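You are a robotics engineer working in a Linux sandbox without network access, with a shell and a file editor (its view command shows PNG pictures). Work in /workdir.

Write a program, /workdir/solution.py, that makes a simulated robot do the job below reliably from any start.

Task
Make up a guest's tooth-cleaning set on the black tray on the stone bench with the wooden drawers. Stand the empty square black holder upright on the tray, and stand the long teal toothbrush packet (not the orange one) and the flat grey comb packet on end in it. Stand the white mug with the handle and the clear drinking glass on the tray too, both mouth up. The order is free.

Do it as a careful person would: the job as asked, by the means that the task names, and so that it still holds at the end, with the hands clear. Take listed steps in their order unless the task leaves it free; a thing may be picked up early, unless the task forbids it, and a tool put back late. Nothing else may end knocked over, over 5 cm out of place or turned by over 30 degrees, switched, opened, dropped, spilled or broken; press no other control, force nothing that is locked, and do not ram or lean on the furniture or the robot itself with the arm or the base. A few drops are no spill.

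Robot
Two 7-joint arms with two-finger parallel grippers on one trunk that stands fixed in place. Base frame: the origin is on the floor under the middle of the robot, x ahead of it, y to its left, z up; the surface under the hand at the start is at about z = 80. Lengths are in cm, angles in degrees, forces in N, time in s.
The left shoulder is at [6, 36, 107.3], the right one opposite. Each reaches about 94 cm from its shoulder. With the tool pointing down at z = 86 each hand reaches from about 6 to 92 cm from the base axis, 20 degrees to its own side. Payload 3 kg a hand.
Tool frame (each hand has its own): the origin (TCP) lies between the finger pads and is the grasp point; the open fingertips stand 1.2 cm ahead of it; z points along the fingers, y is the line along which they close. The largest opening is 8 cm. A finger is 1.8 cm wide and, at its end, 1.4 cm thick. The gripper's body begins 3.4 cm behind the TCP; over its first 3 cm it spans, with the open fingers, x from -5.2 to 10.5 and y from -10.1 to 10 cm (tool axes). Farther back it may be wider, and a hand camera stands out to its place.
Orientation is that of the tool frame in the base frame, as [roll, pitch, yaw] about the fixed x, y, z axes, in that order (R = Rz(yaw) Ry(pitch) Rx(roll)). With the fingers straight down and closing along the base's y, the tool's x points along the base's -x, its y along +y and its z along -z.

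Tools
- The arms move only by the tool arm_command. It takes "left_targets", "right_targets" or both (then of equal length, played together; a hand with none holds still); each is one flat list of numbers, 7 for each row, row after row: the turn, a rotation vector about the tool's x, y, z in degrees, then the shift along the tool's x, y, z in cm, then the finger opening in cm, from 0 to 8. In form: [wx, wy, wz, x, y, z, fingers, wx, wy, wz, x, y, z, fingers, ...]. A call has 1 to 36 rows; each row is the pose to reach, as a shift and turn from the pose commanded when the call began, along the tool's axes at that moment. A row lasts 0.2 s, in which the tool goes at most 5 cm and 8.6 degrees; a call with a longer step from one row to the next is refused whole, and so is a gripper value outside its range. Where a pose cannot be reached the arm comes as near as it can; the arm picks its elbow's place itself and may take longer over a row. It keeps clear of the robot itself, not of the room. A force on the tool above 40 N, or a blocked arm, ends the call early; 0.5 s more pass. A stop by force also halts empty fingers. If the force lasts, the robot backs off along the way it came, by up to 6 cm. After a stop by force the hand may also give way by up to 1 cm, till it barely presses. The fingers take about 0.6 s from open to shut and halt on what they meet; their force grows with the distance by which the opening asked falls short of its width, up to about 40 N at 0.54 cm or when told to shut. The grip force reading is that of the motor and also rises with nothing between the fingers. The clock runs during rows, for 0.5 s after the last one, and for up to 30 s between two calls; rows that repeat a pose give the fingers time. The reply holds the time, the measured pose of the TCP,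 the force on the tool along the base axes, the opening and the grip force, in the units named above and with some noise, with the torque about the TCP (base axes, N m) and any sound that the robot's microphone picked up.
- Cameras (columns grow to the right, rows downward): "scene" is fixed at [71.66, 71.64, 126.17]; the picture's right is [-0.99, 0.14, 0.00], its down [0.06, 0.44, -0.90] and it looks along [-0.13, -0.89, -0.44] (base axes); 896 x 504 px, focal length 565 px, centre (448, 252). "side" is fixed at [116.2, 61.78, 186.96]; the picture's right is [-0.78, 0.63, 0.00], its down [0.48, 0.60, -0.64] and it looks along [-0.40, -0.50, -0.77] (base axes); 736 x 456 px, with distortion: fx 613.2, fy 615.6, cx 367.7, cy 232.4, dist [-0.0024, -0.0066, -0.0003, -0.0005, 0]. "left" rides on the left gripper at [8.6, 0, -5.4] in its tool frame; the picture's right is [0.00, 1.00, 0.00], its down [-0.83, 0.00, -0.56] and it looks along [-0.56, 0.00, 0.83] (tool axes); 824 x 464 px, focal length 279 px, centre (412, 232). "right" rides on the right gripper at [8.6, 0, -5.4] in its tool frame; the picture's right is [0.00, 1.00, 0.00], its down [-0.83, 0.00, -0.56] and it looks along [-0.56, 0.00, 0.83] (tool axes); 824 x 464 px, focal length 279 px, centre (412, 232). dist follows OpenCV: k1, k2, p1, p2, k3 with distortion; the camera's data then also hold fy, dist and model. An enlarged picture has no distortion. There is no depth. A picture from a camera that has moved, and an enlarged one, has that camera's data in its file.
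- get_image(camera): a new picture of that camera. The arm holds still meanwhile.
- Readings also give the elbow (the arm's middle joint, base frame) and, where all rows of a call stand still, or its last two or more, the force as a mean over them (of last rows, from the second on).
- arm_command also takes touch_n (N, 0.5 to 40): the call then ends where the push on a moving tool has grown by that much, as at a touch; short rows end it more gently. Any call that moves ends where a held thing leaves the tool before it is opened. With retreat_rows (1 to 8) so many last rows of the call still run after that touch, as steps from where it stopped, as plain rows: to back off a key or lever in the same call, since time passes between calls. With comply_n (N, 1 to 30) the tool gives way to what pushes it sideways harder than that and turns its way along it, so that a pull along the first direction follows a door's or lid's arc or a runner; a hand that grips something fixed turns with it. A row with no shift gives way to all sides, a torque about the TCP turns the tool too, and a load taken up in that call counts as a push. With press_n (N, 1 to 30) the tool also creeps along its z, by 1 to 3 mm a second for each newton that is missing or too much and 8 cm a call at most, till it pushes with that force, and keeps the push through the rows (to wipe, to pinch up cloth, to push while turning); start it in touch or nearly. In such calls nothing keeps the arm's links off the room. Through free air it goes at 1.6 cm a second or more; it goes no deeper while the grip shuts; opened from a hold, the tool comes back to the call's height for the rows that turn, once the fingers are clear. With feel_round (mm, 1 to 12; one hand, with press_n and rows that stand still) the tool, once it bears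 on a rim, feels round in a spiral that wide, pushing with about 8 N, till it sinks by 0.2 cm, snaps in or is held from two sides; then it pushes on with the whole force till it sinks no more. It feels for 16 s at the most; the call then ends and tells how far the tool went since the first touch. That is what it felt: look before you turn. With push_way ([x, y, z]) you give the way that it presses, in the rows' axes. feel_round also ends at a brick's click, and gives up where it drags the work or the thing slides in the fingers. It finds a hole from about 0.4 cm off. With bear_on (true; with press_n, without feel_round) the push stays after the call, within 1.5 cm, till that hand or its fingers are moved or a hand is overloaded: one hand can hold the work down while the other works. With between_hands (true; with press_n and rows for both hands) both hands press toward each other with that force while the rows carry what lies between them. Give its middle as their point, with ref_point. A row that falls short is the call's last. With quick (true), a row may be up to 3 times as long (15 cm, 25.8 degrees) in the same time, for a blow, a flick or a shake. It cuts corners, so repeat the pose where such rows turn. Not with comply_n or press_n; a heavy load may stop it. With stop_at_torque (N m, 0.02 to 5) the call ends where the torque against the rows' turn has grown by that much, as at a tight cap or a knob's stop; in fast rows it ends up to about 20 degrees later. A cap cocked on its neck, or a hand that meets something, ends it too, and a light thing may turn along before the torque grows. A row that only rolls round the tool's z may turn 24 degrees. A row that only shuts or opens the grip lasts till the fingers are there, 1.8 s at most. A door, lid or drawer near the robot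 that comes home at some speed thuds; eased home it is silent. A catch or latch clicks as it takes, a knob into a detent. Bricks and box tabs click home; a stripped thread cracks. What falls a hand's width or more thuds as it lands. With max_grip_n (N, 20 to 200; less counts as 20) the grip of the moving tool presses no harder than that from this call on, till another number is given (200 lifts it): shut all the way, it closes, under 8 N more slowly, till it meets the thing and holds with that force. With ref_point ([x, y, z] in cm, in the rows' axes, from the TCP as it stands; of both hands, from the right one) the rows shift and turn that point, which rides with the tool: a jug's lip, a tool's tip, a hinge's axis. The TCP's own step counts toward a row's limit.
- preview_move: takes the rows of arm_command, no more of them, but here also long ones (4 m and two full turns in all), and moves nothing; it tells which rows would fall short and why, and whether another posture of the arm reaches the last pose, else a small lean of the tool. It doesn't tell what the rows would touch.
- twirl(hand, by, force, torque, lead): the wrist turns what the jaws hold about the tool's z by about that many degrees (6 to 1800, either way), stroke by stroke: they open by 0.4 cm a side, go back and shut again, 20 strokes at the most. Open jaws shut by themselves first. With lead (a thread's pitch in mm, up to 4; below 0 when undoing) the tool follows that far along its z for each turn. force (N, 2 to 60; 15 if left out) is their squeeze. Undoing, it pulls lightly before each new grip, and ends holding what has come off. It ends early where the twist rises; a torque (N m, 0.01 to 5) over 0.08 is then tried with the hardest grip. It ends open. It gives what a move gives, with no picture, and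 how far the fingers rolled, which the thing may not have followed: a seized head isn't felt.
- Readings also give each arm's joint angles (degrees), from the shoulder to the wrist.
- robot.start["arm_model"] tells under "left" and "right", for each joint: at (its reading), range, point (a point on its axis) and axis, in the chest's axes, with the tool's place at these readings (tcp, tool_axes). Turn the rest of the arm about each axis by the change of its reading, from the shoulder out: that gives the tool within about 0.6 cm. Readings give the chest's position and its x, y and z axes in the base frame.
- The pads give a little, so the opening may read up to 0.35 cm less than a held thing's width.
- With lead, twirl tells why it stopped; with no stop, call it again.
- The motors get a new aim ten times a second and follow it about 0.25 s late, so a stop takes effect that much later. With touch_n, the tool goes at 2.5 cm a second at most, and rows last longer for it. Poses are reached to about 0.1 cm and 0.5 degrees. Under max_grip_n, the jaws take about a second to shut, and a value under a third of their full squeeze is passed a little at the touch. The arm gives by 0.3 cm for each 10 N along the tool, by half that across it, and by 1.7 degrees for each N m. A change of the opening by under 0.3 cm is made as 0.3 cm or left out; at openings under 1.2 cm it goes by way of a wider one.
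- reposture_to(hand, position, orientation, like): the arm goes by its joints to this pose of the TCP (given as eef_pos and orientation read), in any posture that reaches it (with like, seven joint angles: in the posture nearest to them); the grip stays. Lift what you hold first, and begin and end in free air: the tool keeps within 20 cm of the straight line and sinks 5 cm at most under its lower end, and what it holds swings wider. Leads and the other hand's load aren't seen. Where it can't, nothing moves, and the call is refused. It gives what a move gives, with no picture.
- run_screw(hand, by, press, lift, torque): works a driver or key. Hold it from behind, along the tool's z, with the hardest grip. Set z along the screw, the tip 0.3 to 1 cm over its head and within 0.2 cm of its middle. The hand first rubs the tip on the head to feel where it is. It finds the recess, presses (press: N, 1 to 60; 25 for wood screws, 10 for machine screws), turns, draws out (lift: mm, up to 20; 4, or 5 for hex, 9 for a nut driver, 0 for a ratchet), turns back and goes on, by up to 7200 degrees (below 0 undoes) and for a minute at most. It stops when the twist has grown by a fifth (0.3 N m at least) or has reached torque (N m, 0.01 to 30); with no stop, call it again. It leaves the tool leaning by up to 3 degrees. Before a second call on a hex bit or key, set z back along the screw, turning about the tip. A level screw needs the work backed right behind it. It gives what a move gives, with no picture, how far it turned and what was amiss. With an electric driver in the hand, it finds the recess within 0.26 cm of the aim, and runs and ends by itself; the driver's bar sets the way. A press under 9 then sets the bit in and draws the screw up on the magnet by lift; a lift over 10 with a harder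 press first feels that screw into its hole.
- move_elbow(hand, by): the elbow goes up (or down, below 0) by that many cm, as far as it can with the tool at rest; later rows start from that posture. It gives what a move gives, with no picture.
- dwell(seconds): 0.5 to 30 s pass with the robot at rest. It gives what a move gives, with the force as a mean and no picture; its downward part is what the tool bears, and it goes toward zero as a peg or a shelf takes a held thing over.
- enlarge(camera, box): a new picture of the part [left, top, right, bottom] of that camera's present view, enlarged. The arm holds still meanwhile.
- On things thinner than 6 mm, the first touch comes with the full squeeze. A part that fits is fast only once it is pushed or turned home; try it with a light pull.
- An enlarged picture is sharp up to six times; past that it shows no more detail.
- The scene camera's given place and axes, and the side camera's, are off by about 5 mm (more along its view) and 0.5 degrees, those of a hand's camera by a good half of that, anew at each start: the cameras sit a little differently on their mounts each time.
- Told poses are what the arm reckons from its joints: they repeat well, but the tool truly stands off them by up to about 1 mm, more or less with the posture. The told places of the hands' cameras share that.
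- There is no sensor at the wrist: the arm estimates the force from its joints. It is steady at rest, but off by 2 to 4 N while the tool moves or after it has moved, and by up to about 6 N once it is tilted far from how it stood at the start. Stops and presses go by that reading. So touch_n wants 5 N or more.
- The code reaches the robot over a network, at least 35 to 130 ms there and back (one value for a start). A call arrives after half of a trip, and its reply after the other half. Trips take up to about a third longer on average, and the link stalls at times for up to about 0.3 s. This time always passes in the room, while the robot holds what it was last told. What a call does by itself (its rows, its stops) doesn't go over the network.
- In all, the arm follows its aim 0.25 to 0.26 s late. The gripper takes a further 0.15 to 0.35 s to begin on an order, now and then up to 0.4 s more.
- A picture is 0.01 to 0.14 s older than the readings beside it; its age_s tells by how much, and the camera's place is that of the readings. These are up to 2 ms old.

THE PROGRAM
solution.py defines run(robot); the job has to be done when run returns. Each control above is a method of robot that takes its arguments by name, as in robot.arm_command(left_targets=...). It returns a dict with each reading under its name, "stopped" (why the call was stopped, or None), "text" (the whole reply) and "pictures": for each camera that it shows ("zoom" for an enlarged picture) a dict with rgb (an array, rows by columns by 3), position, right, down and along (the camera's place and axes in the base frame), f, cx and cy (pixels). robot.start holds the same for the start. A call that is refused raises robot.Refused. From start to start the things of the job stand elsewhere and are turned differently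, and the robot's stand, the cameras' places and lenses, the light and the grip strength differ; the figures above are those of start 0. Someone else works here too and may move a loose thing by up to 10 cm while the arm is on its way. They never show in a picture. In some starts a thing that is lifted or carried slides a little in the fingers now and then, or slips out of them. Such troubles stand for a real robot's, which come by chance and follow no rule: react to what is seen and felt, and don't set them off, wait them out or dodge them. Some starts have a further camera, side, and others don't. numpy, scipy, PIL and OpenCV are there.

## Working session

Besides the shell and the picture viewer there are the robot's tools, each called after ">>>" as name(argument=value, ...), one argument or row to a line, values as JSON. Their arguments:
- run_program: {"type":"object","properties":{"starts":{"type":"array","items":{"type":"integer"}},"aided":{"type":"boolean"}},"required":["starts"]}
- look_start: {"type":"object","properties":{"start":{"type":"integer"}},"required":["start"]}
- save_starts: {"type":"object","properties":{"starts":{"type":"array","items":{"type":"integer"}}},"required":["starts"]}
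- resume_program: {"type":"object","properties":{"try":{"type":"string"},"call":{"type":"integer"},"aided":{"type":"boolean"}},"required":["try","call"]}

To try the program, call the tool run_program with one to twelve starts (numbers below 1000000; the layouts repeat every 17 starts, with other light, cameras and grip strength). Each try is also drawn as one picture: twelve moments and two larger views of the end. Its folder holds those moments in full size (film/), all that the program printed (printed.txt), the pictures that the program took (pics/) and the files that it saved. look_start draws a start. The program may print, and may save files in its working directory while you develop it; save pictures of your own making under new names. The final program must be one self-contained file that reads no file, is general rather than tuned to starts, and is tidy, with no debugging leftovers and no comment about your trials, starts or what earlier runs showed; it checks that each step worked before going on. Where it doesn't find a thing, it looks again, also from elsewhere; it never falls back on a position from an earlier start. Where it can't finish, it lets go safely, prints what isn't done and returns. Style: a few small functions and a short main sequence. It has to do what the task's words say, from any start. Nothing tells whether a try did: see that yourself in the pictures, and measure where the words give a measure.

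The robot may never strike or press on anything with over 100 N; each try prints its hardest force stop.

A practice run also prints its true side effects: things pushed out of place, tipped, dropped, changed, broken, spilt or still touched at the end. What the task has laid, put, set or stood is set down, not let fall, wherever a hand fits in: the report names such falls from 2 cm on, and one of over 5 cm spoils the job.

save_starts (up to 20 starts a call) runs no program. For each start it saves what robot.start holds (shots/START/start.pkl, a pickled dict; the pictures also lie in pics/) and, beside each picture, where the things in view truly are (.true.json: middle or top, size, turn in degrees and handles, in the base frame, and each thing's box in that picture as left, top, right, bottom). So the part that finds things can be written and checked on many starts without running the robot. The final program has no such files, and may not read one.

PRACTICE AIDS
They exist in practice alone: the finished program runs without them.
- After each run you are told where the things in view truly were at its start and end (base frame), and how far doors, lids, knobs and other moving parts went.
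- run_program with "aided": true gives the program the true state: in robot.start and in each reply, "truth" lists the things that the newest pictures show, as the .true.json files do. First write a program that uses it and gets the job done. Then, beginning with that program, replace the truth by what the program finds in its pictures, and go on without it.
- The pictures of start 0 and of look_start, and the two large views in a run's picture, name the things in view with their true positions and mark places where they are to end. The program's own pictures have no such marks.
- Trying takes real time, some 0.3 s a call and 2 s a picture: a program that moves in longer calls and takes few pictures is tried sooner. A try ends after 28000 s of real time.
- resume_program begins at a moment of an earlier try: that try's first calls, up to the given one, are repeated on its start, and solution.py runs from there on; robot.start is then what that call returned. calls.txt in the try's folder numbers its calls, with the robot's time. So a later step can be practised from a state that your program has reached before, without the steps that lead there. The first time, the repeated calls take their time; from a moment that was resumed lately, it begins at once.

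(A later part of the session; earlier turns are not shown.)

>>> run_program(
  starts=[4000,4001,4002,4003,4004,4005,4006,4007,4008,4009,4010,4011],
)

```text
start 4000: the program ran to its end; ended at 325 s after 147 calls; force stops 0; side effects: none; picture: runs/035_start4000/film.png
truly, at the start (base frame, cm): amenity holder middle [76.0, 3.0, 84.8], turned -180.0 degrees; amenity tray top [69.4, -55.9, 80.3], turned -73.0 degrees; toothbrush packet middle [68.0, 19.0, 80.7], turned -90.0 degrees; spare amenity holder top [76.0, 3.0, 80.4], turned -180.0 degrees; comb packet middle [65.0, 11.0, 80.3], turned -90.0 degrees; tooth mug middle [58.9, -19.0, 84.7], turned 168.0 degrees; tumbler middle [57.1, 2.1, 84.6], turned 111.0 degrees; amenity tray middle [69.4, -55.9, 80.9], turned -73.0 degrees
truly, at the end (base frame, cm): amenity holder middle [60.0, -54.8, 85.2], turned -149.0 degrees; amenity tray top [69.4, -55.9, 80.3], turned -73.0 degrees; toothbrush packet middle [60.6, -57.9, 90.6], turned 31.0 degrees; spare amenity holder top [60.0, -54.8, 80.8], turned -149.0 degrees; comb packet middle [59.7, -54.7, 89.8], turned 31.0 degrees; tooth mug middle [74.4, -49.5, 85.1], turned 168.0 degrees; tumbler middle [69.9, -59.9, 85.0], turned 114.0 degrees; amenity tray middle [69.4, -55.9, 80.9], turned -73.0 degrees
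truly, parts that move: cup drawer slides from 0 (shut) to 380 (open) mm: 0 at the start, 0 to 0 on the way, 0 at the end; comb drawer slides from 0 (shut) to 380 (open) mm: 0 at the start, 0 to 0 on the way, 0 at the end; spare soap pump slides from 0 (shut) to 13 (open) mm: -0 at the start, -0 to -0 on the way, -0 at the end; dental kit drawer slides from 0 (shut) to 380 (open) mm: 0 at the start, 0 to 0 on the way, 0 at the end; tissue drawer slides from 0 (shut) to 380 (open) mm: 0 at the start, 0 to 0 on the way, 0 at the end
The set is made up.

start 4001: the program ran to its end; ended at 349 s after 159 calls; force stops 0; side effects: none; picture: runs/035_start4001/film.png
truly, at the start (base frame, cm): amenity holder middle [76.0, 8.0, 84.8], turned 180.0 degrees; amenity tray top [71.2, -47.7, 80.3], turned -41.0 degrees; toothbrush packet middle [68.0, 24.0, 80.7], turned -90.0 degrees; spare amenity holder top [76.0, 8.0, 80.4], turned 180.0 degrees; comb packet middle [65.0, 16.0, 80.3], turned -90.0 degrees; tooth mug middle [74.2, -4.0, 84.7], turned 180.0 degrees; tumbler middle [61.2, 7.5, 84.6], turned 123.0 degrees; green-banded cup's bag middle [90.0, -6.0, 84.8]; green-banded cup middle [90.0, -6.0, 84.2], turned 100.0 degrees; toothbrush packet middle [94.0, 17.0, 80.7], turned -88.0 degrees; shower cap packet middle [88.0, 30.5, 80.5]; amenity tray middle [71.2, -47.7, 80.9], turned -41.0 degrees; cup drawer middle [73.6, 3.0, 66.5], slid to 0.0 (shut 0.0, open 38.0); spare soap pump middle [103.5, 9.1, 98.4], slid to -0.0 (shut 0.0, open 1.3); pump collar middle [104.0, 9.0, 88.5], turned -85.0 degrees; blue-banded cup middle [89.0, -18.0, 84.2], turned 30.0 degrees
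truly, at the end (base frame, cm): amenity holder middle [74.2, -39.4, 85.2], turned -150.0 degrees; amenity tray top [71.2, -47.7, 80.3], turned -41.0 degrees; toothbrush packet middle [75.5, -42.0, 92.2], turned 30.0 degrees; spare amenity holder top [74.2, -39.4, 80.8], turned -150.0 degrees; comb packet middle [72.7, -36.6, 90.3], turned 29.0 degrees; tooth mug middle [62.7, -49.7, 85.1], turned 84.0 degrees; tumbler middle [73.6, -50.5, 85.0], turned 124.0 degrees; amenity tray middle [71.2, -47.7, 80.9], turned -41.0 degrees
truly, parts that move: cup drawer slides from 0 (shut) to 380 (open) mm: 0 at the start, 0 to 0 on the way, 0 at the end; spare soap pump slides from 0 (shut) to 13 (open) mm: -0 at the start, -0 to -0 on the way, -0 at the end; comb drawer slides from 0 (shut) to 380 (open) mm: 0 at the start, 0 to 0 on the way, 0 at the end; dental kit drawer slides from 0 (shut) to 380 (open) mm: 0 at the start, 0 to 0 on the way, 0 at the end; tissue drawer slides from 0 (shut) to 380 (open) mm: 0 at the start, 0 to 0 on the way, 0 at the end
The set is made up.

start 4002: the program ran to its end; ended at 379 s after 169 calls; force stops 0; side effects: none; picture: runs/035_start4002/film.png
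truly, at the start (base frame, cm): amenity holder middle [76.0, 13.0, 84.8], turned -180.0 degrees; amenity tray top [65.2, -23.1, 80.3], turned 158.0 degrees; toothbrush packet middle [68.0, 29.0, 80.7], turned -90.0 degrees; spare amenity holder top [76.0, 13.0, 80.4], turned -180.0 degrees; comb packet middle [65.0, 21.0, 80.3], turned -90.0 degrees; tooth mug middle [74.2, 1.0, 84.7], turned 180.0 degrees; tumbler middle [58.2, 5.2, 84.6], turned 73.0 degrees; amenity tray middle [65.2, -23.1, 80.9], turned 158.0 degrees
truly, at the end (base frame, cm): amenity holder middle [64.9, -14.2, 85.2], turned 60.0 degrees; amenity tray top [65.2, -23.1, 80.3], turned 158.0 degrees; toothbrush packet middle [67.2, -15.9, 92.2], turned 60.0 degrees; spare amenity holder top [64.9, -14.2, 80.8], turned 60.0 degrees; comb packet middle [62.1, -12.6, 90.3], turned 60.0 degrees; tooth mug middle [58.1, -27.8, 85.1], turned 100.0 degrees; tumbler middle [68.6, -23.9, 85.0], turned 73.0 degrees; amenity tray middle [65.2, -23.1, 80.9], turned 158.0 degrees
truly, parts that move: comb drawer slides from 0 (shut) to 380 (open) mm: 0 at the start, 0 to 0 on the way, 0 at the end; cup drawer slides from 0 (shut) to 380 (open) mm: 0 at the start, 0 to 0 on the way, 0 at the end; spare soap pump slides from 0 (shut) to 13 (open) mm: -0 at the start, -0 to -0 on the way, -0 at the end; dental kit drawer slides from 0 (shut) to 380 (open) mm: 0 at the start, 0 to 0 on the way, 0 at the end; tissue drawer slides from 0 (shut) to 380 (open) mm: 0 at the start, 0 to 0 on the way, 0 at the end
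The set is made up.

start 4003: the program ran to its end; ended at 318 s after 149 calls; force stops 0; side effects: none; picture: runs/035_start4003/film.png
truly, at the start (base frame, cm): amenity holder middle [76.0, 8.0, 84.8], turned 180.0 degrees; amenity tray top [65.2, -30.9, 80.3], turned -22.0 degrees; toothbrush packet middle [68.0, 24.0, 80.7], turned -90.0 degrees; spare amenity holder top [76.0, 8.0, 80.4], turned 180.0 degrees; comb packet middle [65.0, 16.0, 80.3], turned -90.0 degrees; tooth mug middle [74.2, -4.0, 84.7], turned 180.0 degrees; tumbler middle [62.2, 3.7, 84.6], turned 13.0 degrees; amenity tray middle [65.2, -30.9, 80.9], turned -22.0 degrees; blue-banded cup's bag middle [89.0, -18.1, 84.8]; blue-banded cup middle [89.0, -18.0, 84.2], turned 30.0 degrees; green-banded cup middle [90.0, -6.0, 84.2], turned 100.0 degrees; green-banded cup's bag middle [90.0, -6.0, 84.8]
truly, at the end (base frame, cm): amenity holder middle [65.1, -22.1, 85.2], turned 160.0 degrees; amenity tray top [65.2, -30.9, 80.3], turned -22.0 degrees; toothbrush packet middle [68.2, -23.3, 92.2], turned 70.0 degrees; spare amenity holder top [65.1, -22.1, 80.8], turned 160.0 degrees; comb packet middle [61.7, -20.9, 90.3], turned 70.0 degrees; tooth mug middle [58.5, -35.9, 85.1], turned 101.0 degrees; tumbler middle [68.7, -31.9, 85.0], turned 14.0 degrees; amenity tray middle [65.2, -30.9, 80.9], turned -22.0 degrees
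truly, parts that move: comb drawer slides from 0 (shut) to 380 (open) mm: 0 at the start, 0 to 0 on the way, 0 at the end; cup drawer slides from 0 (shut) to 380 (open) mm: 0 at the start, 0 to 0 on the way, 0 at the end; spare soap pump slides from 0 (shut) to 13 (open) mm: -0 at the start, -0 to -0 on the way, -0 at the end; dental kit drawer slides from 0 (shut) to 380 (open) mm: 0 at the start, 0 to 0 on the way, 0 at the end; tissue drawer slides from 0 (shut) to 380 (open) mm: 0 at the start, 0 to 0 on the way, 0 at the end
The set is made up.

start 4004: the program ran to its end; ended at 379 s after 167 calls; force stops 0; side effects: none; picture: runs/035_start4004/film.png
truly, at the start (base frame, cm): amenity holder middle [74.2, 10.0, 84.8], turned -1.0 degrees; amenity tray top [66.4, -30.1, 80.3], turned 153.0 degrees; toothbrush packet middle [68.0, 29.0, 80.7], turned -90.0 degrees; spare amenity holder top [74.2, 10.0, 80.4], turned -1.0 degrees; comb packet middle [65.0, 21.0, 80.3], turned -90.0 degrees; tooth mug middle [73.4, -4.7, 84.7], turned -9.0 degrees; tumbler middle [63.4, 6.2, 84.6], turned 7.0 degrees; amenity tray middle [66.4, -30.1, 80.9], turned 153.0 degrees; shower cap packet middle [88.0, 35.5, 80.5]; toothbrush packet middle [94.0, 22.0, 80.7], turned -88.0 degrees; cup drawer middle [73.6, 8.0, 66.5], slid to 0.0 (shut 0.0, open 38.0); green-banded cup's bag middle [90.0, -1.0, 84.8]; green-banded cup middle [90.0, -1.0, 84.2], turned 100.0 degrees
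truly, at the end (base frame, cm): amenity holder middle [67.1, -21.7, 85.2], turned -149.0 degrees; amenity tray top [66.4, -30.1, 80.3], turned 153.0 degrees; toothbrush packet middle [68.4, -24.3, 92.2], turned 30.0 degrees; spare amenity holder top [67.1, -21.7, 80.8], turned -149.0 degrees; comb packet middle [65.5, -19.0, 90.3], turned 30.0 degrees; tooth mug middle [60.9, -36.5, 85.1], turned -22.0 degrees; tumbler middle [69.5, -31.5, 85.0], turned 6.0 degrees; amenity tray middle [66.4, -30.1, 80.9], turned 153.0 degrees
truly, parts that move: cup drawer slides from 0 (shut) to 380 (open) mm: 0 at the start, 0 to 0 on the way, 0 at the end; comb drawer slides from 0 (shut) to 380 (open) mm: 0 at the start, 0 to 0 on the way, 0 at the end; spare soap pump slides from 0 (shut) to 13 (open) mm: -0 at the start, -0 to -0 on the way, -0 at the end; dental kit drawer slides from 0 (shut) to 380 (open) mm: 0 at the start, 0 to 0 on the way, 0 at the end; tissue drawer slides from 0 (shut) to 380 (open) mm: 0 at the start, 0 to 0 on the way, 0 at the end
The set is made up.

start 4005: the program ran to its end; ended at 311 s after 142 calls; force stops 0; side effects: none; picture: runs/035_start4005/film.png
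truly, at the start (base frame, cm): amenity holder middle [70.8, -1.2, 84.8], turned 179.0 degrees; amenity tray top [69.6, -43.9, 80.3], turned 113.0 degrees; toothbrush packet middle [68.0, 24.0, 80.7], turned -90.0 degrees; comb packet middle [60.0, 12.1, 80.3], turned -47.0 degrees; tooth mug middle [75.9, -20.9, 84.7], turned 23.0 degrees; tumbler middle [58.3, -17.8, 84.6], turned 148.0 degrees; amenity tray middle [69.6, -43.9, 80.9], turned 113.0 degrees; shower cap packet middle [88.0, 30.5, 80.5]; toothbrush packet middle [94.0, 17.0, 80.7], turned -88.0 degrees; green-banded cup's bag middle [90.0, -6.0, 84.8]; green-banded cup middle [90.0, -6.0, 84.2], turned 100.0 degrees; cup drawer middle [73.6, 3.0, 66.5], slid to 0.0 (shut 0.0, open 38.0); spare soap pump middle [103.5, 9.1, 98.4], slid to -0.0 (shut 0.0, open 1.3)
truly, at the end (base frame, cm): amenity holder middle [61.1, -44.5, 85.2], turned -170.0 degrees; amenity tray top [69.6, -43.9, 80.3], turned 113.0 degrees; toothbrush packet middle [61.3, -47.4, 92.2], turned 10.0 degrees; spare amenity holder top [61.1, -44.5, 80.8], turned -170.0 degrees; comb packet middle [60.3, -41.4, 90.3], turned 10.0 degrees; tooth mug middle [77.3, -38.7, 85.1], turned -39.0 degrees; tumbler middle [71.0, -47.8, 85.0], turned 148.0 degrees; amenity tray middle [69.6, -43.9, 80.9], turned 113.0 degrees
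truly, parts that move: cup drawer slides from 0 (shut) to 380 (open) mm: 0 at the start, 0 to 0 on the way, 0 at the end; spare soap pump slides from 0 (shut) to 13 (open) mm: -0 at the start, -0 to -0 on the way, -0 at the end; comb drawer slides from 0 (shut) to 380 (open) mm: 0 at the start, 0 to 0 on the way, 0 at the end; dental kit drawer slides from 0 (shut) to 380 (open) mm: 0 at the start, 0 to 0 on the way, 0 at the end; tissue drawer slides from 0 (shut) to 380 (open) mm: 0 at the start, 0 to 0 on the way, 0 at the end
The set is made up.

start 4006: the program ran to its end; ended at 383 s after 166 calls; force stops 0; side effects: none; picture: runs/035_start4006/film.png
truly, at the start (base frame, cm): amenity holder middle [76.0, 8.0, 84.8], turned -180.0 degrees; amenity tray top [65.3, -48.7, 80.3], turned -109.0 degrees; toothbrush packet middle [68.6, 24.9, 80.7], turned -88.0 degrees; spare amenity holder top [76.0, 8.0, 80.4], turned -180.0 degrees; comb packet middle [65.0, 16.0, 80.3], turned -90.0 degrees; tooth mug middle [71.4, -8.4, 84.7], turned -100.0 degrees; tumbler middle [57.9, 1.6, 84.6], turned 12.0 degrees; amenity tray middle [65.3, -48.7, 80.9], turned -109.0 degrees; shower cap packet middle [88.0, 30.5, 80.5]; toothbrush packet middle [94.0, 17.0, 80.7], turned -88.0 degrees; blue-banded cup's bag middle [89.0, -18.0, 84.8]; blue-banded cup middle [89.0, -18.0, 84.2], turned 30.0 degrees; green-banded cup's bag middle [90.0, -5.9, 84.8]; cup drawer middle [73.6, 3.0, 66.5], slid to 0.0 (shut 0.0, open 38.0); green-banded cup middle [90.0, -6.0, 84.2], turned 100.0 degrees; spare soap pump middle [103.5, 9.1, 98.4], slid to -0.0 (shut 0.0, open 1.3)
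truly, at the end (base frame, cm): amenity holder middle [58.2, -43.4, 85.2], turned 172.0 degrees; amenity tray top [65.3, -48.7, 80.3], turned -109.0 degrees; toothbrush packet middle [57.1, -46.1, 92.2], turned -8.0 degrees; spare amenity holder top [58.2, -43.4, 80.8], turned 172.0 degrees; comb packet middle [58.1, -40.2, 90.3], turned -8.0 degrees; tooth mug middle [73.6, -49.8, 85.1], turned -103.0 degrees; tumbler middle [63.6, -52.8, 85.0], turned 16.0 degrees; amenity tray middle [65.3, -48.7, 80.9], turned -109.0 degrees
truly, parts that move: cup drawer slides from 0 (shut) to 380 (open) mm: 0 at the start, 0 to 0 on the way, 0 at the end; spare soap pump slides from 0 (shut) to 13 (open) mm: -0 at the start, -0 to -0 on the way, -0 at the end; comb drawer slides from 0 (shut) to 380 (open) mm: 0 at the start, 0 to 0 on the way, 0 at the end; dental kit drawer slides from 0 (shut) to 380 (open) mm: 0 at the start, 0 to 0 on the way, 0 at the end; tissue drawer slides from 0 (shut) to 380 (open) mm: 0 at the start, 0 to 0 on the way, 0 at the end
The set is made up.

start 4007: the program ran to its end; ended at 315 s after 144 calls; force stops 0; side effects: none; picture: runs/035_start4007/film.png
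truly, at the start (base frame, cm): amenity holder middle [76.0, 13.0, 84.8], turned 180.0 degrees; amenity tray top [66.3, -33.4, 80.3], turned -103.0 degrees; toothbrush packet middle [64.5, 26.7, 80.7], turned -91.0 degrees; spare amenity holder top [76.0, 13.0, 80.4], turned 180.0 degrees; comb packet middle [65.0, 21.0, 80.3], turned -90.0 degrees; tooth mug middle [74.2, 1.0, 84.7], turned 180.0 degrees; tumbler middle [70.9, -11.8, 84.6], turned -1.0 degrees; amenity tray middle [66.3, -33.4, 80.9], turned -103.0 degrees; shower cap packet middle [88.0, 35.5, 80.5]; toothbrush packet middle [94.0, 22.0, 80.7], turned -88.0 degrees; blue-banded cup's bag middle [89.0, -13.1, 84.8]; blue-banded cup middle [89.0, -13.0, 84.2], turned 30.0 degrees; spare soap pump middle [103.5, 14.1, 98.4], slid to -0.0 (shut 0.0, open 1.3); green-banded cup's bag middle [90.0, -1.0, 84.8]
truly, at the end (base frame, cm): amenity holder middle [59.3, -28.5, 85.2], turned 180.0 degrees; amenity tray top [66.3, -33.4, 80.3], turned -103.0 degrees; toothbrush packet middle [59.1, -31.4, 92.2], turned 0.0 degrees; spare amenity holder top [59.3, -28.5, 80.8], turned 180.0 degrees; comb packet middle [59.4, -25.4, 90.3], turned 0.0 degrees; tooth mug middle [63.7, -37.3, 85.1], turned -177.0 degrees; tumbler middle [75.3, -30.5, 85.0], turned 0.0 degrees; amenity tray middle [66.3, -33.4, 80.9], turned -103.0 degrees
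truly, parts that move: spare soap pump slides from 0 (shut) to 13 (open) mm: -0 at the start, -0 to -0 on the way, -0 at the end; comb drawer slides from 0 (shut) to 380 (open) mm: 0 at the start, 0 to 0 on the way, 0 at the end; cup drawer slides from 0 (shut) to 380 (open) mm: 0 at the start, 0 to 0 on the way, 0 at the end; dental kit drawer slides from 0 (shut) to 380 (open) mm: 0 at the start, 0 to 0 on the way, 0 at the end; tissue drawer slides from 0 (shut) to 380 (open) mm: 0 at the start, 0 to 0 on the way, 0 at the end
The set is made up.

start 4008: the program ran to its end; ended at 323 s after 142 calls; force stops 0; side effects: none; picture: runs/035_start4008/film.png
truly, at the start (base frame, cm): amenity holder middle [76.0, 3.0, 84.8], turned -180.0 degrees; amenity tray top [69.4, -48.3, 80.3], turned 64.0 degrees; toothbrush packet middle [68.0, 19.0, 80.7], turned -90.0 degrees; spare amenity holder top [76.0, 3.0, 80.4], turned -180.0 degrees; comb packet middle [65.0, 11.0, 80.3], turned -90.0 degrees; tooth mug middle [74.2, -9.0, 84.7], turned 180.0 degrees; tumbler middle [59.3, -3.0, 84.6], turned -62.0 degrees; amenity tray middle [69.4, -48.3, 80.9], turned 64.0 degrees; shower cap packet middle [88.0, 25.5, 80.5]
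truly, at the end (base frame, cm): amenity holder middle [63.3, -41.5, 85.2], turned -140.0 degrees; amenity tray top [69.4, -48.3, 80.3], turned 64.0 degrees; toothbrush packet middle [65.1, -43.7, 92.2], turned 41.0 degrees; spare amenity holder top [63.3, -41.5, 80.8], turned -140.0 degrees; comb packet middle [61.3, -39.1, 90.3], turned 39.0 degrees; tooth mug middle [76.8, -48.4, 85.1], turned 163.0 degrees; tumbler middle [67.9, -51.1, 85.0], turned -65.0 degrees; amenity tray middle [69.4, -48.3, 80.9], turned 64.0 degrees
truly, parts that move: comb drawer slides from 0 (shut) to 380 (open) mm: 0 at the start, 0 to 0 on the way, 0 at the end; cup drawer slides from 0 (shut) to 380 (open) mm: 0 at the start, 0 to 0 on the way, 0 at the end; spare soap pump slides from 0 (shut) to 13 (open) mm: -0 at the start, -0 to -0 on the way, -0 at the end; dental kit drawer slides from 0 (shut) to 380 (open) mm: 0 at the start, 0 to 0 on the way, 0 at the end; tissue drawer slides from 0 (shut) to 380 (open) mm: 0 at the start, 0 to 0 on the way, 0 at the end
The set is made up.

start 4009: the program ran to its end; ended at 363 s after 166 calls; force stops 0; side effects: none; picture: runs/035_start4009/film.png
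truly, at the start (base frame, cm): amenity holder middle [76.0, 13.0, 84.8], turned 180.0 degrees; amenity tray top [65.2, -27.2, 80.3], turned -162.0 degrees; toothbrush packet middle [68.0, 29.0, 80.7], turned -90.0 degrees; spare amenity holder top [76.0, 13.0, 80.4], turned 180.0 degrees; comb packet middle [65.0, 21.0, 80.3], turned -90.0 degrees; tooth mug middle [72.9, -0.2, 84.7], turned -77.0 degrees; tumbler middle [59.1, -2.8, 84.6], turned 84.0 degrees; amenity tray middle [65.2, -27.2, 80.9], turned -162.0 degrees; blue-banded cup's bag middle [89.0, -13.1, 84.8]; blue-banded cup middle [89.0, -13.0, 84.2], turned 30.0 degrees
truly, at the end (base frame, cm): amenity holder middle [59.7, -20.6, 85.2], turned -160.0 degrees; amenity tray top [65.2, -27.2, 80.3], turned -162.0 degrees; toothbrush packet middle [60.7, -23.2, 92.2], turned 20.0 degrees; spare amenity holder top [59.7, -20.6, 80.8], turned -160.0 degrees; comb packet middle [58.6, -17.6, 90.3], turned 21.0 degrees; tooth mug middle [69.0, -27.6, 85.1], turned -71.0 degrees; tumbler middle [64.4, -36.0, 85.0], turned 83.0 degrees; amenity tray middle [65.2, -27.2, 80.9], turned -162.0 degrees
truly, parts that move: cup drawer slides from 0 (shut) to 380 (open) mm: 0 at the start, 0 to 0 on the way, 0 at the end; comb drawer slides from 0 (shut) to 380 (open) mm: 0 at the start, 0 to 0 on the way, 0 at the end; spare soap pump slides from 0 (shut) to 13 (open) mm: -0 at the start, -0 to -0 on the way, -0 at the end; dental kit drawer slides from 0 (shut) to 380 (open) mm: 0 at the start, 0 to 0 on the way, 0 at the end; tissue drawer slides from 0 (shut) to 380 (open) mm: 0 at the start, 0 to 0 on the way, 0 at the end
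The set is made up.

start 4010: the program ran to its end; ended at 449 s after 207 calls; force stops 0; side effects: none; picture: runs/035_start4010/film.png
truly, at the start (base frame, cm): amenity holder middle [81.0, 13.0, 84.8], turned -180.0 degrees; amenity tray top [76.7, -34.2, 80.3], turned 112.0 degrees; toothbrush packet middle [73.0, 29.0, 80.7], turned -90.0 degrees; spare amenity holder top [81.0, 13.0, 80.4], turned -180.0 degrees; comb packet middle [66.5, 21.1, 80.3], turned -85.0 degrees; tooth mug middle [79.2, 1.0, 84.7], turned 180.0 degrees; tumbler middle [64.3, 3.5, 84.6], turned -42.0 degrees; amenity tray middle [76.7, -34.2, 80.9], turned 112.0 degrees; shower cap packet middle [93.0, 35.5, 80.5]; toothbrush packet middle [99.0, 22.0, 80.7], turned -88.0 degrees
truly, at the end (base frame, cm): amenity holder middle [67.7, -34.7, 85.2], turned -150.0 degrees; amenity tray top [76.7, -34.2, 80.3], turned 112.0 degrees; toothbrush packet middle [68.5, -37.5, 92.2], turned -150.0 degrees; spare amenity holder top [67.7, -34.7, 80.8], turned -150.0 degrees; comb packet middle [65.9, -32.1, 90.3], turned 29.0 degrees; tooth mug middle [81.0, -28.4, 85.1], turned -179.0 degrees; tumbler middle [77.7, -38.3, 85.0], turned -43.0 degrees; amenity tray middle [76.7, -34.2, 80.9], turned 112.0 degrees
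truly, parts that move: comb drawer slides from 0 (shut) to 380 (open) mm: 0 at the start, 0 to 0 on the way, 0 at the end; cup drawer slides from 0 (shut) to 380 (open) mm: 0 at the start, 0 to 0 on the way, 0 at the end; spare soap pump slides from 0 (shut) to 13 (open) mm: -0 at the start, -0 to -0 on the way, -0 at the end; dental kit drawer slides from 0 (shut) to 380 (open) mm: 0 at the start, 0 to 0 on the way, 0 at the end; tissue drawer slides from 0 (shut) to 380 (open) mm: 0 at the start, 0 to 0 on the way, 0 at the end
The set is made up.

start 4011: the program ran to its end; ended at 328 s after 144 calls; force stops 0; side effects: none; picture: runs/035_start4011/film.png
truly, at the start (base frame, cm): amenity holder middle [76.0, 3.0, 84.8], turned 180.0 degrees; amenity tray top [71.8, -47.7, 80.3], turned -117.0 degrees; toothbrush packet middle [68.0, 19.0, 80.7], turned -90.0 degrees; spare amenity holder top [76.0, 3.0, 80.4], turned 180.0 degrees; comb packet middle [65.0, 11.0, 80.3], turned -90.0 degrees; tooth mug middle [74.2, -9.0, 84.7], turned 180.0 degrees; tumbler middle [61.3, 0.8, 84.6], turned 104.0 degrees; amenity tray middle [71.8, -47.7, 80.9], turned -117.0 degrees
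truly, at the end (base frame, cm): amenity holder middle [66.1, -41.4, 85.2], turned -141.0 degrees; amenity tray top [71.8, -47.7, 80.3], turned -117.0 degrees; toothbrush packet middle [67.6, -43.8, 92.2], turned 39.0 degrees; spare amenity holder top [66.1, -41.4, 80.8], turned -141.0 degrees; comb packet middle [63.9, -39.1, 90.3], turned 39.0 degrees; tooth mug middle [79.3, -48.1, 85.1], turned 153.0 degrees; tumbler middle [70.2, -51.5, 85.0], turned 104.0 degrees; amenity tray middle [71.8, -47.7, 80.9], turned -117.0 degrees
truly, parts that move: comb drawer slides from 0 (shut) to 380 (open) mm: 0 at the start, 0 to 0 on the way, 0 at the end; cup drawer slides from 0 (shut) to 380 (open) mm: 0 at the start, 0 to 0 on the way, 0 at the end; spare soap pump slides from 0 (shut) to 13 (open) mm: -0 at the start, -0 to -0 on the way, -0 at the end; dental kit drawer slides from 0 (shut) to 380 (open) mm: 0 at the start, 0 to 0 on the way, 0 at the end; tissue drawer slides from 0 (shut) to 380 (open) mm: 0 at the start, 0 to 0 on the way, 0 at the end
The set is made up.
```

```bash
cd /workdir/dev; cat > /tmp/chk.py <<'EOF'
import numpy as np
# start: tray x y yaw | holder x y yaw | tooth x y z | comb x y z | mug x y yaw | glass x y
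D = {4000:(69.4,-55.9,-73, 60,-54.8,-149, 60.6,-57.9,90.6, 59.7,-54.7,89.8, 74.4,-49.5,168, 69.9,-59.9),
4001:(71.2,-47.7,-41, 74.2,-39.4,-150, 75.5,-42,92.2, 72.7,-36.6,90.3, 62.7,-49.7,84, 73.6,-50.5),
4002:(65.2,-23.1,158, 64.9,-14.2,60, 67.2,-15.9,92.2, 62.1,-12.6,90.3, 58.1,-27.8,100, 68.6,-23.9),
4003:(65.2,-30.9,-22, 65.1,-22.1,160, 68.2,-23.3,92.2, 61.7,-20.9,90.3, 58.5,-35.9,101, 68.7,-31.9),
4004:(66.4,-30.1,153, 67.1,-21.7,-149, 68.4,-24.3,92.2, 65.5,-19,90.3, 60.9,-36.5,-22, 69.5,-31.5),
4005:(69.6,-43.9,113, 61.1,-44.5,-170, 61.3,-47.4,92.2, 60.3,-41.4,90.3, 77.3,-38.7,-39, 71,-47.8),
4006:(65.3,-48.7,-109, 58.2,-43.4,172, 57.1,-46.1,92.2, 58.1,-40.2,90.3, 73.6,-49.8,-103, 63.6,-52.8),
4007:(66.3,-33.4,-103, 59.3,-28.5,180, 59.1,-31.4,92.2, 59.4,-25.4,90.3, 63.7,-37.3,-177, 75.3,-30.5),
4008:(69.4,-48.3,64, 63.3,-41.5,-140, 65.1,-43.7,92.2, 61.3,-39.1,90.3, 76.8,-48.4,163, 67.9,-51.1),
4009:(65.2,-27.2,-162, 59.7,-20.6,-160, 60.7,-23.2,92.2, 58.6,-17.6,90.3, 69,-27.6,-71, 64.4,-36),
4010:(76.7,-34.2,112, 67.7,-34.7,-150, 68.5,-37.5,92.2, 65.9,-32.1,90.3, 81,-28.4,-179, 77.7,-38.3),
4011:(71.8,-47.7,-117, 66.1,-41.4,-141, 67.6,-43.8,92.2, 63.9,-39.1,90.3, 79.3,-48.1,153, 70.2,-51.5)}
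def R(a): a=np.radians(a); return np.array([[np.cos(a),-np.sin(a)],[np.sin(a),np.cos(a)]])
for s,v in D.items():
    v=np.array(v); loc=lambda p:(p-v[:2])@R(v[2]+90); room=lambda p:(np.array([15,10])-abs(loc(p))).min()
    h=room(v[3:5]+np.array([(a*4.2,b*3.75) for a in(1,-1) for b in(1,-1)])@R(v[5]).T)
    m=room(v[12:14]-1.9*R(v[14])[:,0])-4.05; g=room(v[15:17])-3.95
    print(s,'room to tray edge: holder %.1f mug %.1f glass %.1f'%(h,m,g),'| packets in holder frame',((v[6:8]-v[3:5])@R(v[5])).round(1),v[8],((v[9:11]-v[3:5])@R(v[5])).round(1),v[11])
EOF
python3 /tmp/chk.py; cat calls.py; python3 calls.py 035_start4010 035_start4000 2>&1 | cut -c1-1500
```

```text
4000 room to tray edge: holder 1.3 mug 2.2 glass 2.1 | packets in holder frame [1.1 3. ] 90.6 [ 0.2 -0.2] 89.8
4001 room to tray edge: holder 1.6 mug 1.9 glass 2.4 | packets in holder frame [0.2 2.9] 92.2 [-0.1 -3.2] 90.3
4002 room to tray edge: holder 2.1 mug 2.1 glass 2.6 | packets in holder frame [-0.3 -2.8] 92.2 [-0.   3.2] 90.3
4003 room to tray edge: holder 2.3 mug 2.2 glass 2.4 | packets in holder frame [-3.3  0.1] 92.2 [3.6 0. ] 90.3
4004 room to tray edge: holder 1.4 mug 2.1 glass 2.7 | packets in holder frame [0.2 2.9] 92.2 [-0.  -3.1] 90.3
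4005 room to tray edge: holder 2.0 mug 2.5 glass 1.9 | packets in holder frame [0.3 2.9] 92.2 [ 0.2 -3.2] 90.3
4006 room to tray edge: holder 1.7 mug 2.4 glass 1.6 | packets in holder frame [0.7 2.8] 92.2 [ 0.5 -3.2] 90.3
4007 room to tray edge: holder 2.1 mug 2.1 glass 1.2 | packets in holder frame [0.2 2.9] 92.2 [-0.1 -3.1] 90.3
4008 room to tray edge: holder 1.2 mug 2.4 glass 2.9 | packets in holder frame [0.  2.8] 92.2 [-0.  -3.1] 90.3
4009 room to tray edge: holder 2.5 mug 2.5 glass 2.6 | packets in holder frame [-0.1  2.8] 92.2 [ 0.  -3.2] 90.3
4010 room to tray edge: holder 1.8 mug 2.9 glass 1.9 | packets in holder frame [0.7 2.8] 92.2 [ 0.3 -3.2] 90.3
4011 room to tray edge: holder 1.6 mug 2.2 glass 1.9 | packets in holder frame [0.3 2.8] 92.2 [ 0.3 -3.2] 90.3
import sys
for r in sys.argv[1:]:
    t0=0;o=[]
    for l in open(f'/workdir/runs/{r}/calls.txt'):
        p=l.split()
        if len(p)<4: continue
        t=float(p[1]); o.append('|' if p[3]=='get_image' else (f'\n{p[0]}:' if t-t0>9 else '')+f'{t-t0:.1f}' + ('' if p[3]=='arm_command' else p[3])); t0=t
    print(r,' '.join(o).replace('| 2.9 ','').replace('| 2.8 ','')); print()
035_start4010 3.7 3.6 | 3.5 | 
12:11.8 | 1.2 | 4.6 1.1 1.2 1.2 3.4 | 3.0 | 3.6 | 
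30:12.0 | 1.1 | 4.4 1.2 1.6 2.1 | 2.1 | 4.4 1.2 1.2 4.3 | 3.5 | 
54:12.0 | 1.1 | 4.2 1.2 1.6 3.4 | 4.4 | 4.5 1.2 1.2 4.7 | 3.5 | 
78:13.3 | 1.1 | 4.6 1.1 1.5 1.2 1.1 2.8 | 3.0 | 3.4 | 
97:13.7 | 1.2 | 4.4 1.1 1.6 5.4 | 2.5 | 4.6 1.9 1.2 4.2 | 3.5 | 
121:10.1 4.4 | 1.1 | 4.5 1.7 1.6 4.4 4.2 1.0 1.2 5.7 4.2 | 3.7 | 3.5 | 
144:11.0 | 1.1 | 4.5 1.8 1.3 5.0 | 3.5 1.0 | 0.9 | 0.9 2.6 3.5 3.2 1.6 1.5 | 5.5 | 3.5 | 
175:14.0 | 1.3 | 4.6 1.7 1.3 5.2 0.9 | 2.5 1.0 | 0.9 | 0.8 2.6 3.4 3.6 1.0 1.6 | 5.7 | 3.5 | 
207:13.1

035_start4000 2.7 4.2 | 3.5 | 
12:12.6 | 1.2 | 4.6 1.1 1.6 3.2 | 2.1 | 4.5 1.2 1.2 4.9 | 3.5 | 
36:14.1 | 1.2 | 4.6 1.4 1.5 5.2 | 3.0 | 4.4 1.1 1.2 6.0 | 3.5 | 
60:13.8 | 1.1 | 4.4 1.2 1.5 5.4 | 2.7 | 4.2 1.2 1.2 5.4 | 3.4 | 
84:11.1 | 1.2 | 4.5 1.9 1.4 5.8 | 3.5 1.2 | 0.9 | 0.9 2.8 3.4 3.2 1.3 1.2 1.6 | 5.5 | 3.5 | 
116:13.9 | 1.1 | 4.5 1.7 1.4 5.9 | 3.6 1.0 | 0.9 | 0.8 2.8 3.4 3.5 1.4 1.6 | 5.7 | 3.5 | 
147:13.5
```

View /workdir/runs/035_start4000/film.png

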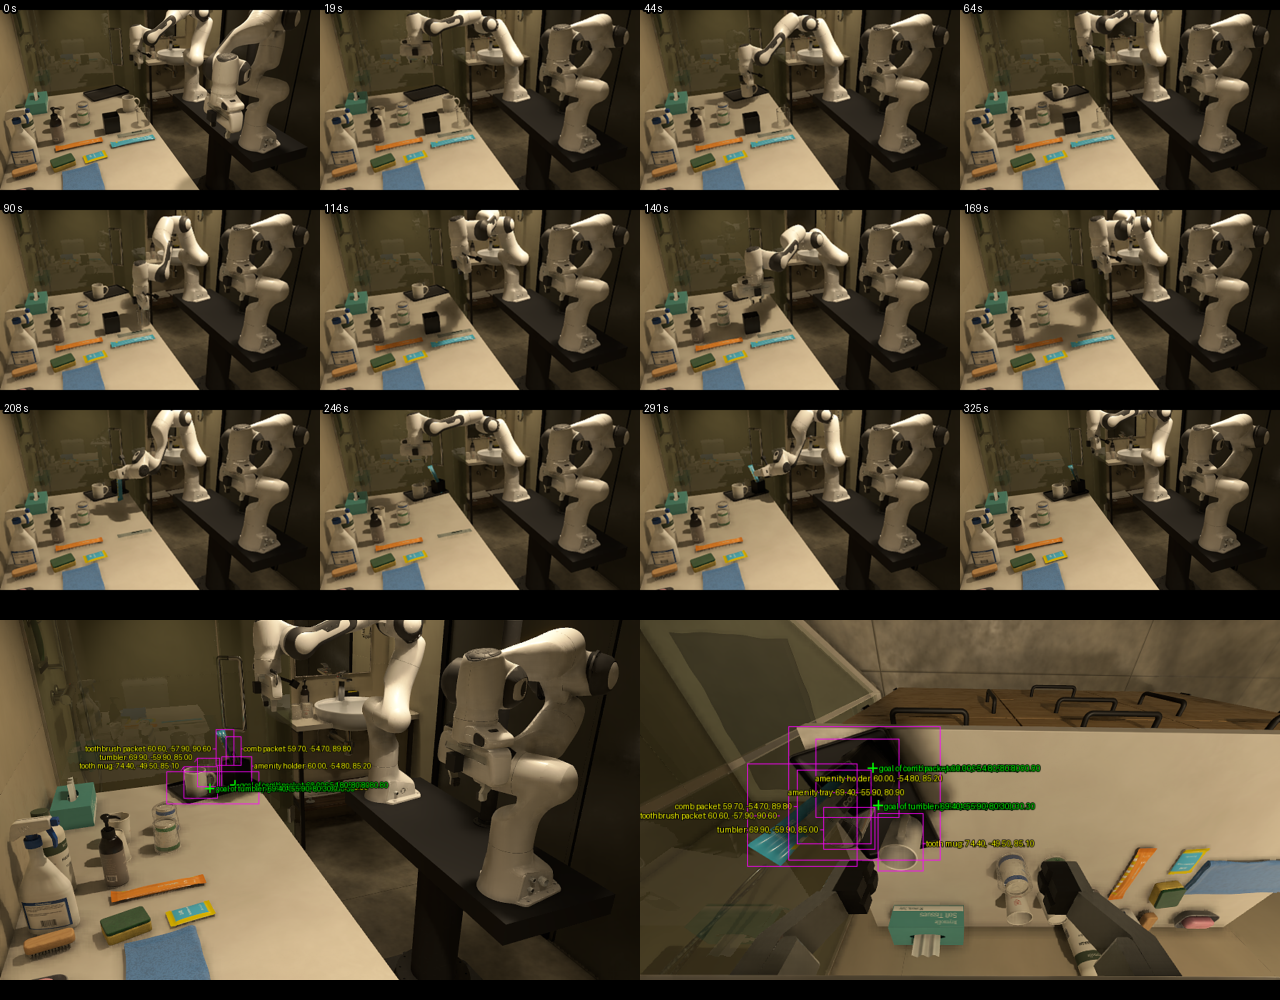

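View /workdir/runs/035_start4010/film.png

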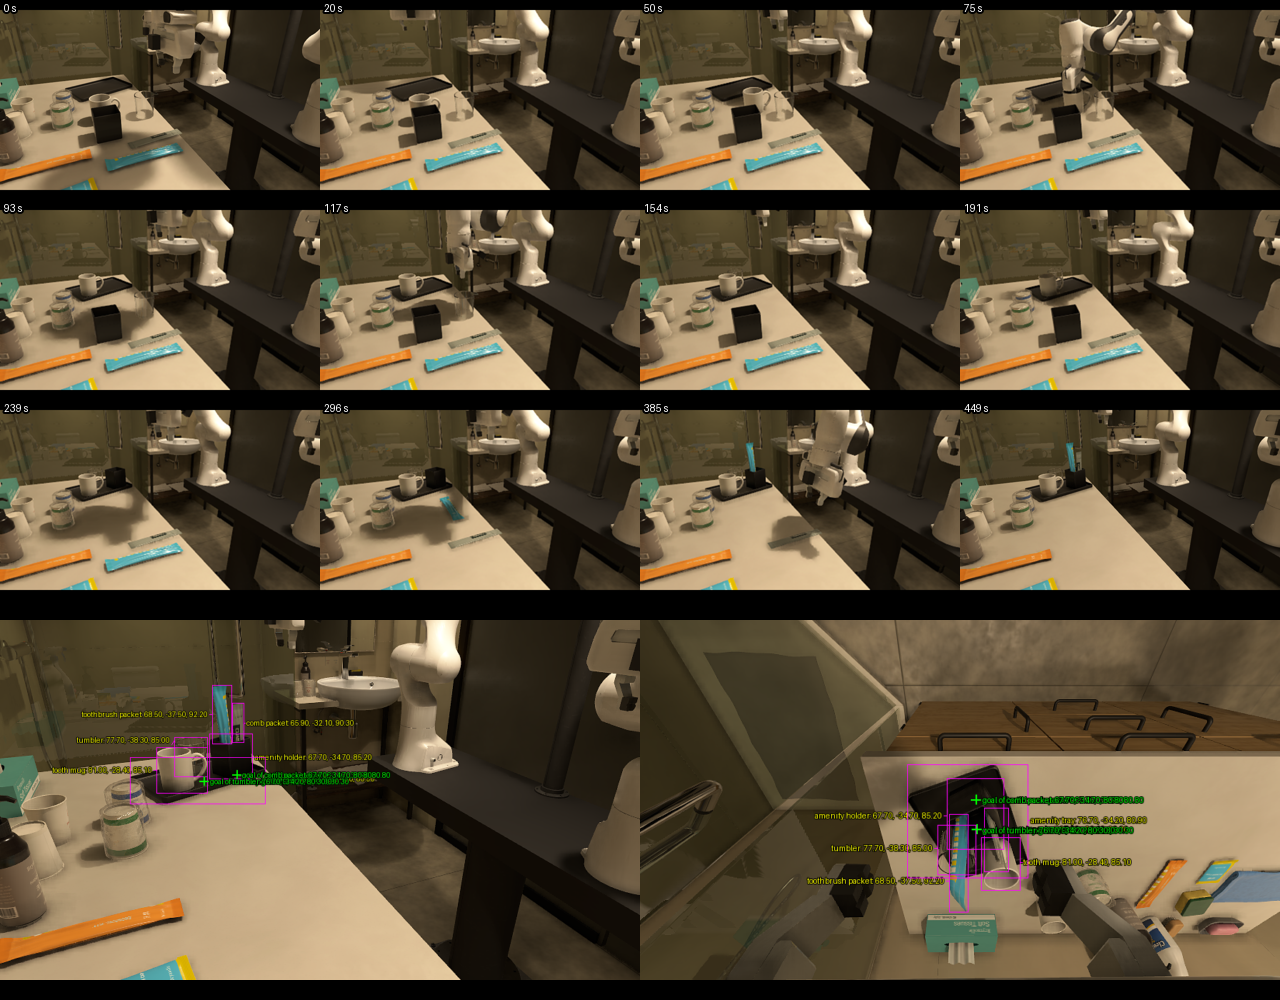

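```bash
cd /workdir/runs/035_start4010; ls pics | grep png | head -50 | tr '\n' ' '; sed -n 10,22p calls.txt; sed -n 76,90p calls.txt; cd /workdir/dev; for s in 4001 4002 4003 4004 4005 4006 4007 4008 4009 4011; do python3 calls.py 035_start$s | cut -c1-110; done
```

```text
000_left.png 000_right.png 000_scene.png 000_side.png 004_right.png 006_right.png 009_right.png 011_right.png 014_right.png 017_right.png 019_right.png 027_right.png 029_right.png 032_right.png 034_right.png 037_right.png 040_right.png 042_right.png 048_right.png 051_right.png 058_right.png 060_right.png 063_right.png 065_right.png 068_right.png 071_right.png 073_right.png 079_right.png 082_right.png 088_right.png 090_right.png 092_right.png 095_right.png 097_right.png 100_right.png 102_right.png 110_right.png 112_right.png 115_right.png 117_right.png 119_right.png 122_right.png 124_right.png 130_right.png 132_right.png 138_right.png 140_right.png 142_right.png 144_right.png 146_right.png 10 19.7 s arm_command
11 19.8 s get_image
12 31.6 s arm_command
13 31.6 s get_image
14 32.8 s arm_command
15 32.8 s get_image
16 37.4 s arm_command
17 38.5 s arm_command
18 39.7 s arm_command
19 40.9 s arm_command
20 44.3 s arm_command
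21 44.3 s get_image
22 47.3 s arm_command
76 157.7 s arm_command
77 157.8 s get_image
78 171.1 s arm_command
79 171.2 s get_image
80 172.3 s arm_command
81 172.4 s get_image
82 177.0 s arm_command
83 178.1 s arm_command
84 179.6 s arm_command
85 180.8 s arm_command
86 181.9 s arm_command
87 184.7 s arm_command
88 184.8 s get_image
89 187.8 s arm_command
90 187.9 s get_image
035_start4001 4.5 3.5 | 3.5 | 
12:12.6 | 1.2 | 4.4 1.2 1.5 3.1 | 3.5 | 4.4 1.4 1.2 4.9 | 3.5 | 
36:13.2 | 1.1 | 0.9 1.2 2.2 | 3.4 | 
52:12.9 | 1.1 | 4.7 1.4 1.5 3.4 | 3.0 | 4.3 1.1 1.2 5.4 | 3.6 | 
76:13.5 | 1.1 | 4.5 1.0 1.6 4.1 | 2.3 | 4.6 1.2 1.1 5.0 | 3.5 | 
100:12.5 | 1.1 | 4.3 1.7 1.4 5.5 0.8 | 3.5 1.0 | 0.8 2.6 3.4 3.6 1.1 1.4 | 5.5 | 3.5 | 
130:13.9 | 1.2 | 4.6 1.3 1.4 5.4 | 2.6 0.9 | 0.9 2.7 3.2 3.6 1.1 1.6 | 5.7 | 3.5 | 
159:13.8

035_start4002 3.1 3.0 | 3.5 | 
12:12.3 | 1.2 | 4.6 1.4 1.7 1.4 | 3.7 | 4.0 1.6 1.2 3.8 | 3.0 | 3.6 | 
36:13.4 | 1.1 | 4.4 1.6 1.6 1.4 | 3.5 | 4.2 1.6 1.2 3.8 | 3.0 | 3.5 | 
60:13.2 | 1.3 | 4.7 1.4 1.6 3.6 | 3.2 | 4.6 1.2 1.2 3.2 | 3.5 | 
84:13.6 4.5 | 1.1 | 4.4 1.8 1.6 3.2 4.2 1.2 1.2 5.3 4.1 | 3.7 | 3.5 | 
107:10.2 | 1.1 | 4.6 1.7 1.4 6.4 1.4 | 3.6 1.0 | 0.9 2.8 3.2 3.6 1.2 1.6 | 5.3 1.4 | 3.0 | 3.5 | 
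138:14.2 | 1.3 | 4.3 1.7 1.5 6.0 1.9 | 2.6 1.0 | 0.9 2.9 3.3 3.5 1.2 1.4 | 5.5 1.5 | 3.5 | 
169:13.4

035_start4003 3.0 2.8 | 3.5 | 
12:13.1 | 1.2 | 4.4 1.3 1.6 1.6 | 3.7 | 4.4 1.2 1.2 4.3 | 3.5 | 
36:13.1 | 1.1 | 4.4 1.1 1.6 2.0 | 3.1 | 4.2 1.2 1.2 4.2 | 3.5 | 
60:13.3 | 1.2 | 4.6 1.2 1.5 3.2 | 2.1 | 4.3 1.2 1.2 3.5 | 3.4 | 
84:13.7 | 1.3 | 4.5 1.9 1.4 6.3 1.5 | 3.5 1.0 | 0.8 | 0.8 2.8 3.4 2.9 1.2 1.0 1.6 | 5.7 1.5 | 3.5 | 
118:14.5 | 1.1 | 4.5 1.7 1.4 4.9 0.9 | 3.5 1.0 | 0.9 2.5 3.2 3.4 1.2 1.5 | 5.7 1.7 | 3.5 | 
149:12.7

035_start4004 3.9 3.0 | 3.0 | 3.5 | 
12:11.8 | 1.2 | 4.5 1.4 1.6 1.4 | 3.7 | 4.3 1.2 1.3 4.3 | 3.5 | 
36:13.7 | 1.2 | 4.4 1.4 1.6 2.2 | 3.3 | 4.1 1.4 1.2 4.3 | 3.5 | 
60:13.1 | 1.2 | 4.7 1.2 1.6 4.2 | 3.5 | 4.5 1.1 1.2 3.7 | 3.0 | 3.0 | 3.5 | 
84:12.6 4.3 | 1.2 | 4.6 1.6 1.7 4.2 4.2 1.2 1.3 5.8 3.5 | 3.0 | 3.6 | 
107:10.5 | 1.1 | 4.5 1.7 1.4 7.2 0.8 | 3.6 1.0 | 0.9 2.6 3.2 3.7 1.4 1.6 | 5.6 | 3.5 | 
137:14.3 | 1.1 | 4.6 1.9 1.4 6.4 1.5 | 2.6 1.0 | 0.9 2.8 3.4 3.5 1.2 1.6 | 5.8 | 3.0 | 3.5 | 
167:13.3

035_start4005 3.8 3.6 | 3.5 | 
12:10.7 | 1.1 | 4.4 1.2 1.5 1.8 | 4.4 1.1 1.2 4.9 | 3.5 | 
36:12.9 | 1.1 | 4.3 1.2 1.6 2.2 | 4.1 1.2 1.2 5.3 | 3.5 | 
60:13.2 | 1.1 | 4.4 1.2 1.5 3.9 | 2.3 | 4.4 1.2 1.2 4.9 | 3.5 | 
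84:14.2 | 1.3 | 4.6 1.6 1.4 5.8 | 3.5 1.0 | 0.8 2.8 3.2 3.5 1.2 1.4 | 4.8 | 3.5 | 
113:13.6 | 1.3 | 4.3 1.7 1.4 5.0 | 3.6 1.0 | 0.8 2.6 3.4 3.3 1.2 1.3 | 5.1 | 3.5 | 
142:12.4

035_start4006 3.9 3.4 | 3.7 | 
12:12.1 | 1.2 | 4.4 1.2 1.6 3.4 | 4.4 1.2 1.2 5.0 | 3.5 | 
36:12.9 | 1.1 | 4.4 1.2 1.6 4.2 | 4.4 1.2 1.2 5.6 | 3.5 | 
60:13.0 | 1.3 | 1.0 1.2 2.8 | 3.0 | 3.6 | 
76:9.4 | 4.7 | 3.6 | 
84:19.5 | 1.2 | 4.5 1.4 1.6 5.1 | 2.1 | 4.4 1.6 1.2 4.9 | 3.1 | 3.5 | 
108:13.0 | 1.2 | 4.6 1.7 1.4 5.6 | 3.6 1.8 | 1.7 2.8 3.4 3.3 1.2 1.8 | 5.1 | 3.5 | 
137:14.1 | 1.2 | 4.3 1.8 1.5 5.7 | 2.6 1.0 | 0.9 2.9 3.4 3.5 1.2 1.6 | 5.1 | 3.0 | 3.5 | 
166:13.6

035_start4007 3.7 2.8 | 3.6 | 
12:12.1 | 1.1 | 4.4 1.2 1.7 1.7 | 2.1 | 4.0 1.4 1.2 1.2 4.2 | 3.0 | 3.5 | 
37:13.8 | 1.3 | 4.6 1.4 1.7 2.8 | 4.4 1.2 1.3 4.9 | 3.0 | 3.5 | 
61:13.0 | 1.2 | 4.6 1.4 1.7 4.0 | 2.1 | 4.6 1.2 1.2 4.2 | 3.5 | 
85:12.0 | 1.5 | 4.3 1.8 1.4 5.6 | 3.6 1.0 | 1.0 2.8 3.2 2.9 1.3 1.3 1.7 | 5.1 | 3.0 | 3.5 | 
115:13.2 | 1.2 | 4.5 1.8 1.4 5.0 | 2.6 1.0 | 0.9 2.6 3.4 3.4 1.1 1.6 | 5.1 | 3.5 | 
144:13.7

035_start4008 3.9 3.6 | 3.5 | 
12:12.7 | 1.2 | 4.7 1.1 1.6 3.6 | 2.1 | 4.2 1.6 1.2 5.6 | 3.5 | 
36:12.8 | 1.2 | 4.6 1.2 1.6 3.4 | 3.3 | 4.5 1.5 1.2 4.9 | 3.5 | 
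60:11.4 | 1.1 | 4.4 1.4 1.6 4.4 | 2.4 | 4.2 1.2 1.2 6.2 | 3.6 | 
84:13.3 | 1.2 | 4.3 1.7 1.4 5.8 | 3.5 1.0 | 0.9 2.8 3.4 3.6 1.0 1.4 | 6.1 | 3.6 | 
113:14.0 | 1.2 | 4.5 1.7 1.5 4.9 | 4.4 1.0 | 1.6 2.6 3.4 3.7 1.2 1.6 | 6.3 | 3.5 | 
142:12.6

035_start4009 3.1 2.8 | 3.4 | 
12:12.9 | 1.1 | 4.5 1.2 1.5 1.2 | 3.9 | 4.7 1.1 1.2 4.1 | 3.5 | 
36:12.0 | 1.2 | 4.4 1.1 1.6 1.7 | 3.0 | 4.6 1.1 1.2 3.5 | 3.4 | 
60:12.9 | 1.1 | 4.7 1.2 1.5 3.0 | 2.5 | 4.3 1.2 1.2 3.6 | 3.5 | 
84:13.4 4.1 | 1.1 | 4.5 1.8 1.6 4.1 4.6 1.1 1.2 5.7 3.5 | 3.5 | 
107:12.2 | 1.2 | 4.5 1.7 1.4 4.9 | 3.5 0.9 | 0.9 2.5 3.2 3.8 1.1 1.6 | 5.5 | 3.5 | 
136:13.7 | 1.1 | 4.3 2.0 1.4 4.9 0.8 | 2.6 0.9 | 0.8 2.6 3.2 3.4 1.2 1.6 | 5.7 | 3.5 | 
166:14.0

035_start4011 2.7 4.0 | 3.0 | 3.5 | 
12:13.1 | 1.2 | 4.6 1.3 1.8 3.4 | 2.5 | 4.6 1.2 1.2 5.4 | 3.5 | 
36:12.7 | 1.1 | 4.6 1.2 1.6 3.9 | 3.5 | 4.3 1.2 1.3 5.4 | 3.5 | 
60:12.9 | 1.1 | 4.6 1.2 1.6 4.4 | 2.3 | 4.2 1.7 1.2 6.0 | 3.6 | 
84:13.8 | 1.2 | 4.6 1.7 1.5 5.6 0.8 | 3.6 1.0 | 0.9 2.6 3.4 3.8 1.2 1.6 | 5.5 | 3.0 | 3.5 | 
114:13.9 | 1.1 | 4.5 1.8 1.4 5.0 0.8 | 3.6 1.1 | 0.9 2.8 3.2 3.7 1.3 1.6 | 6.3 | 3.0 | 3.5 | 
144:12.8
```

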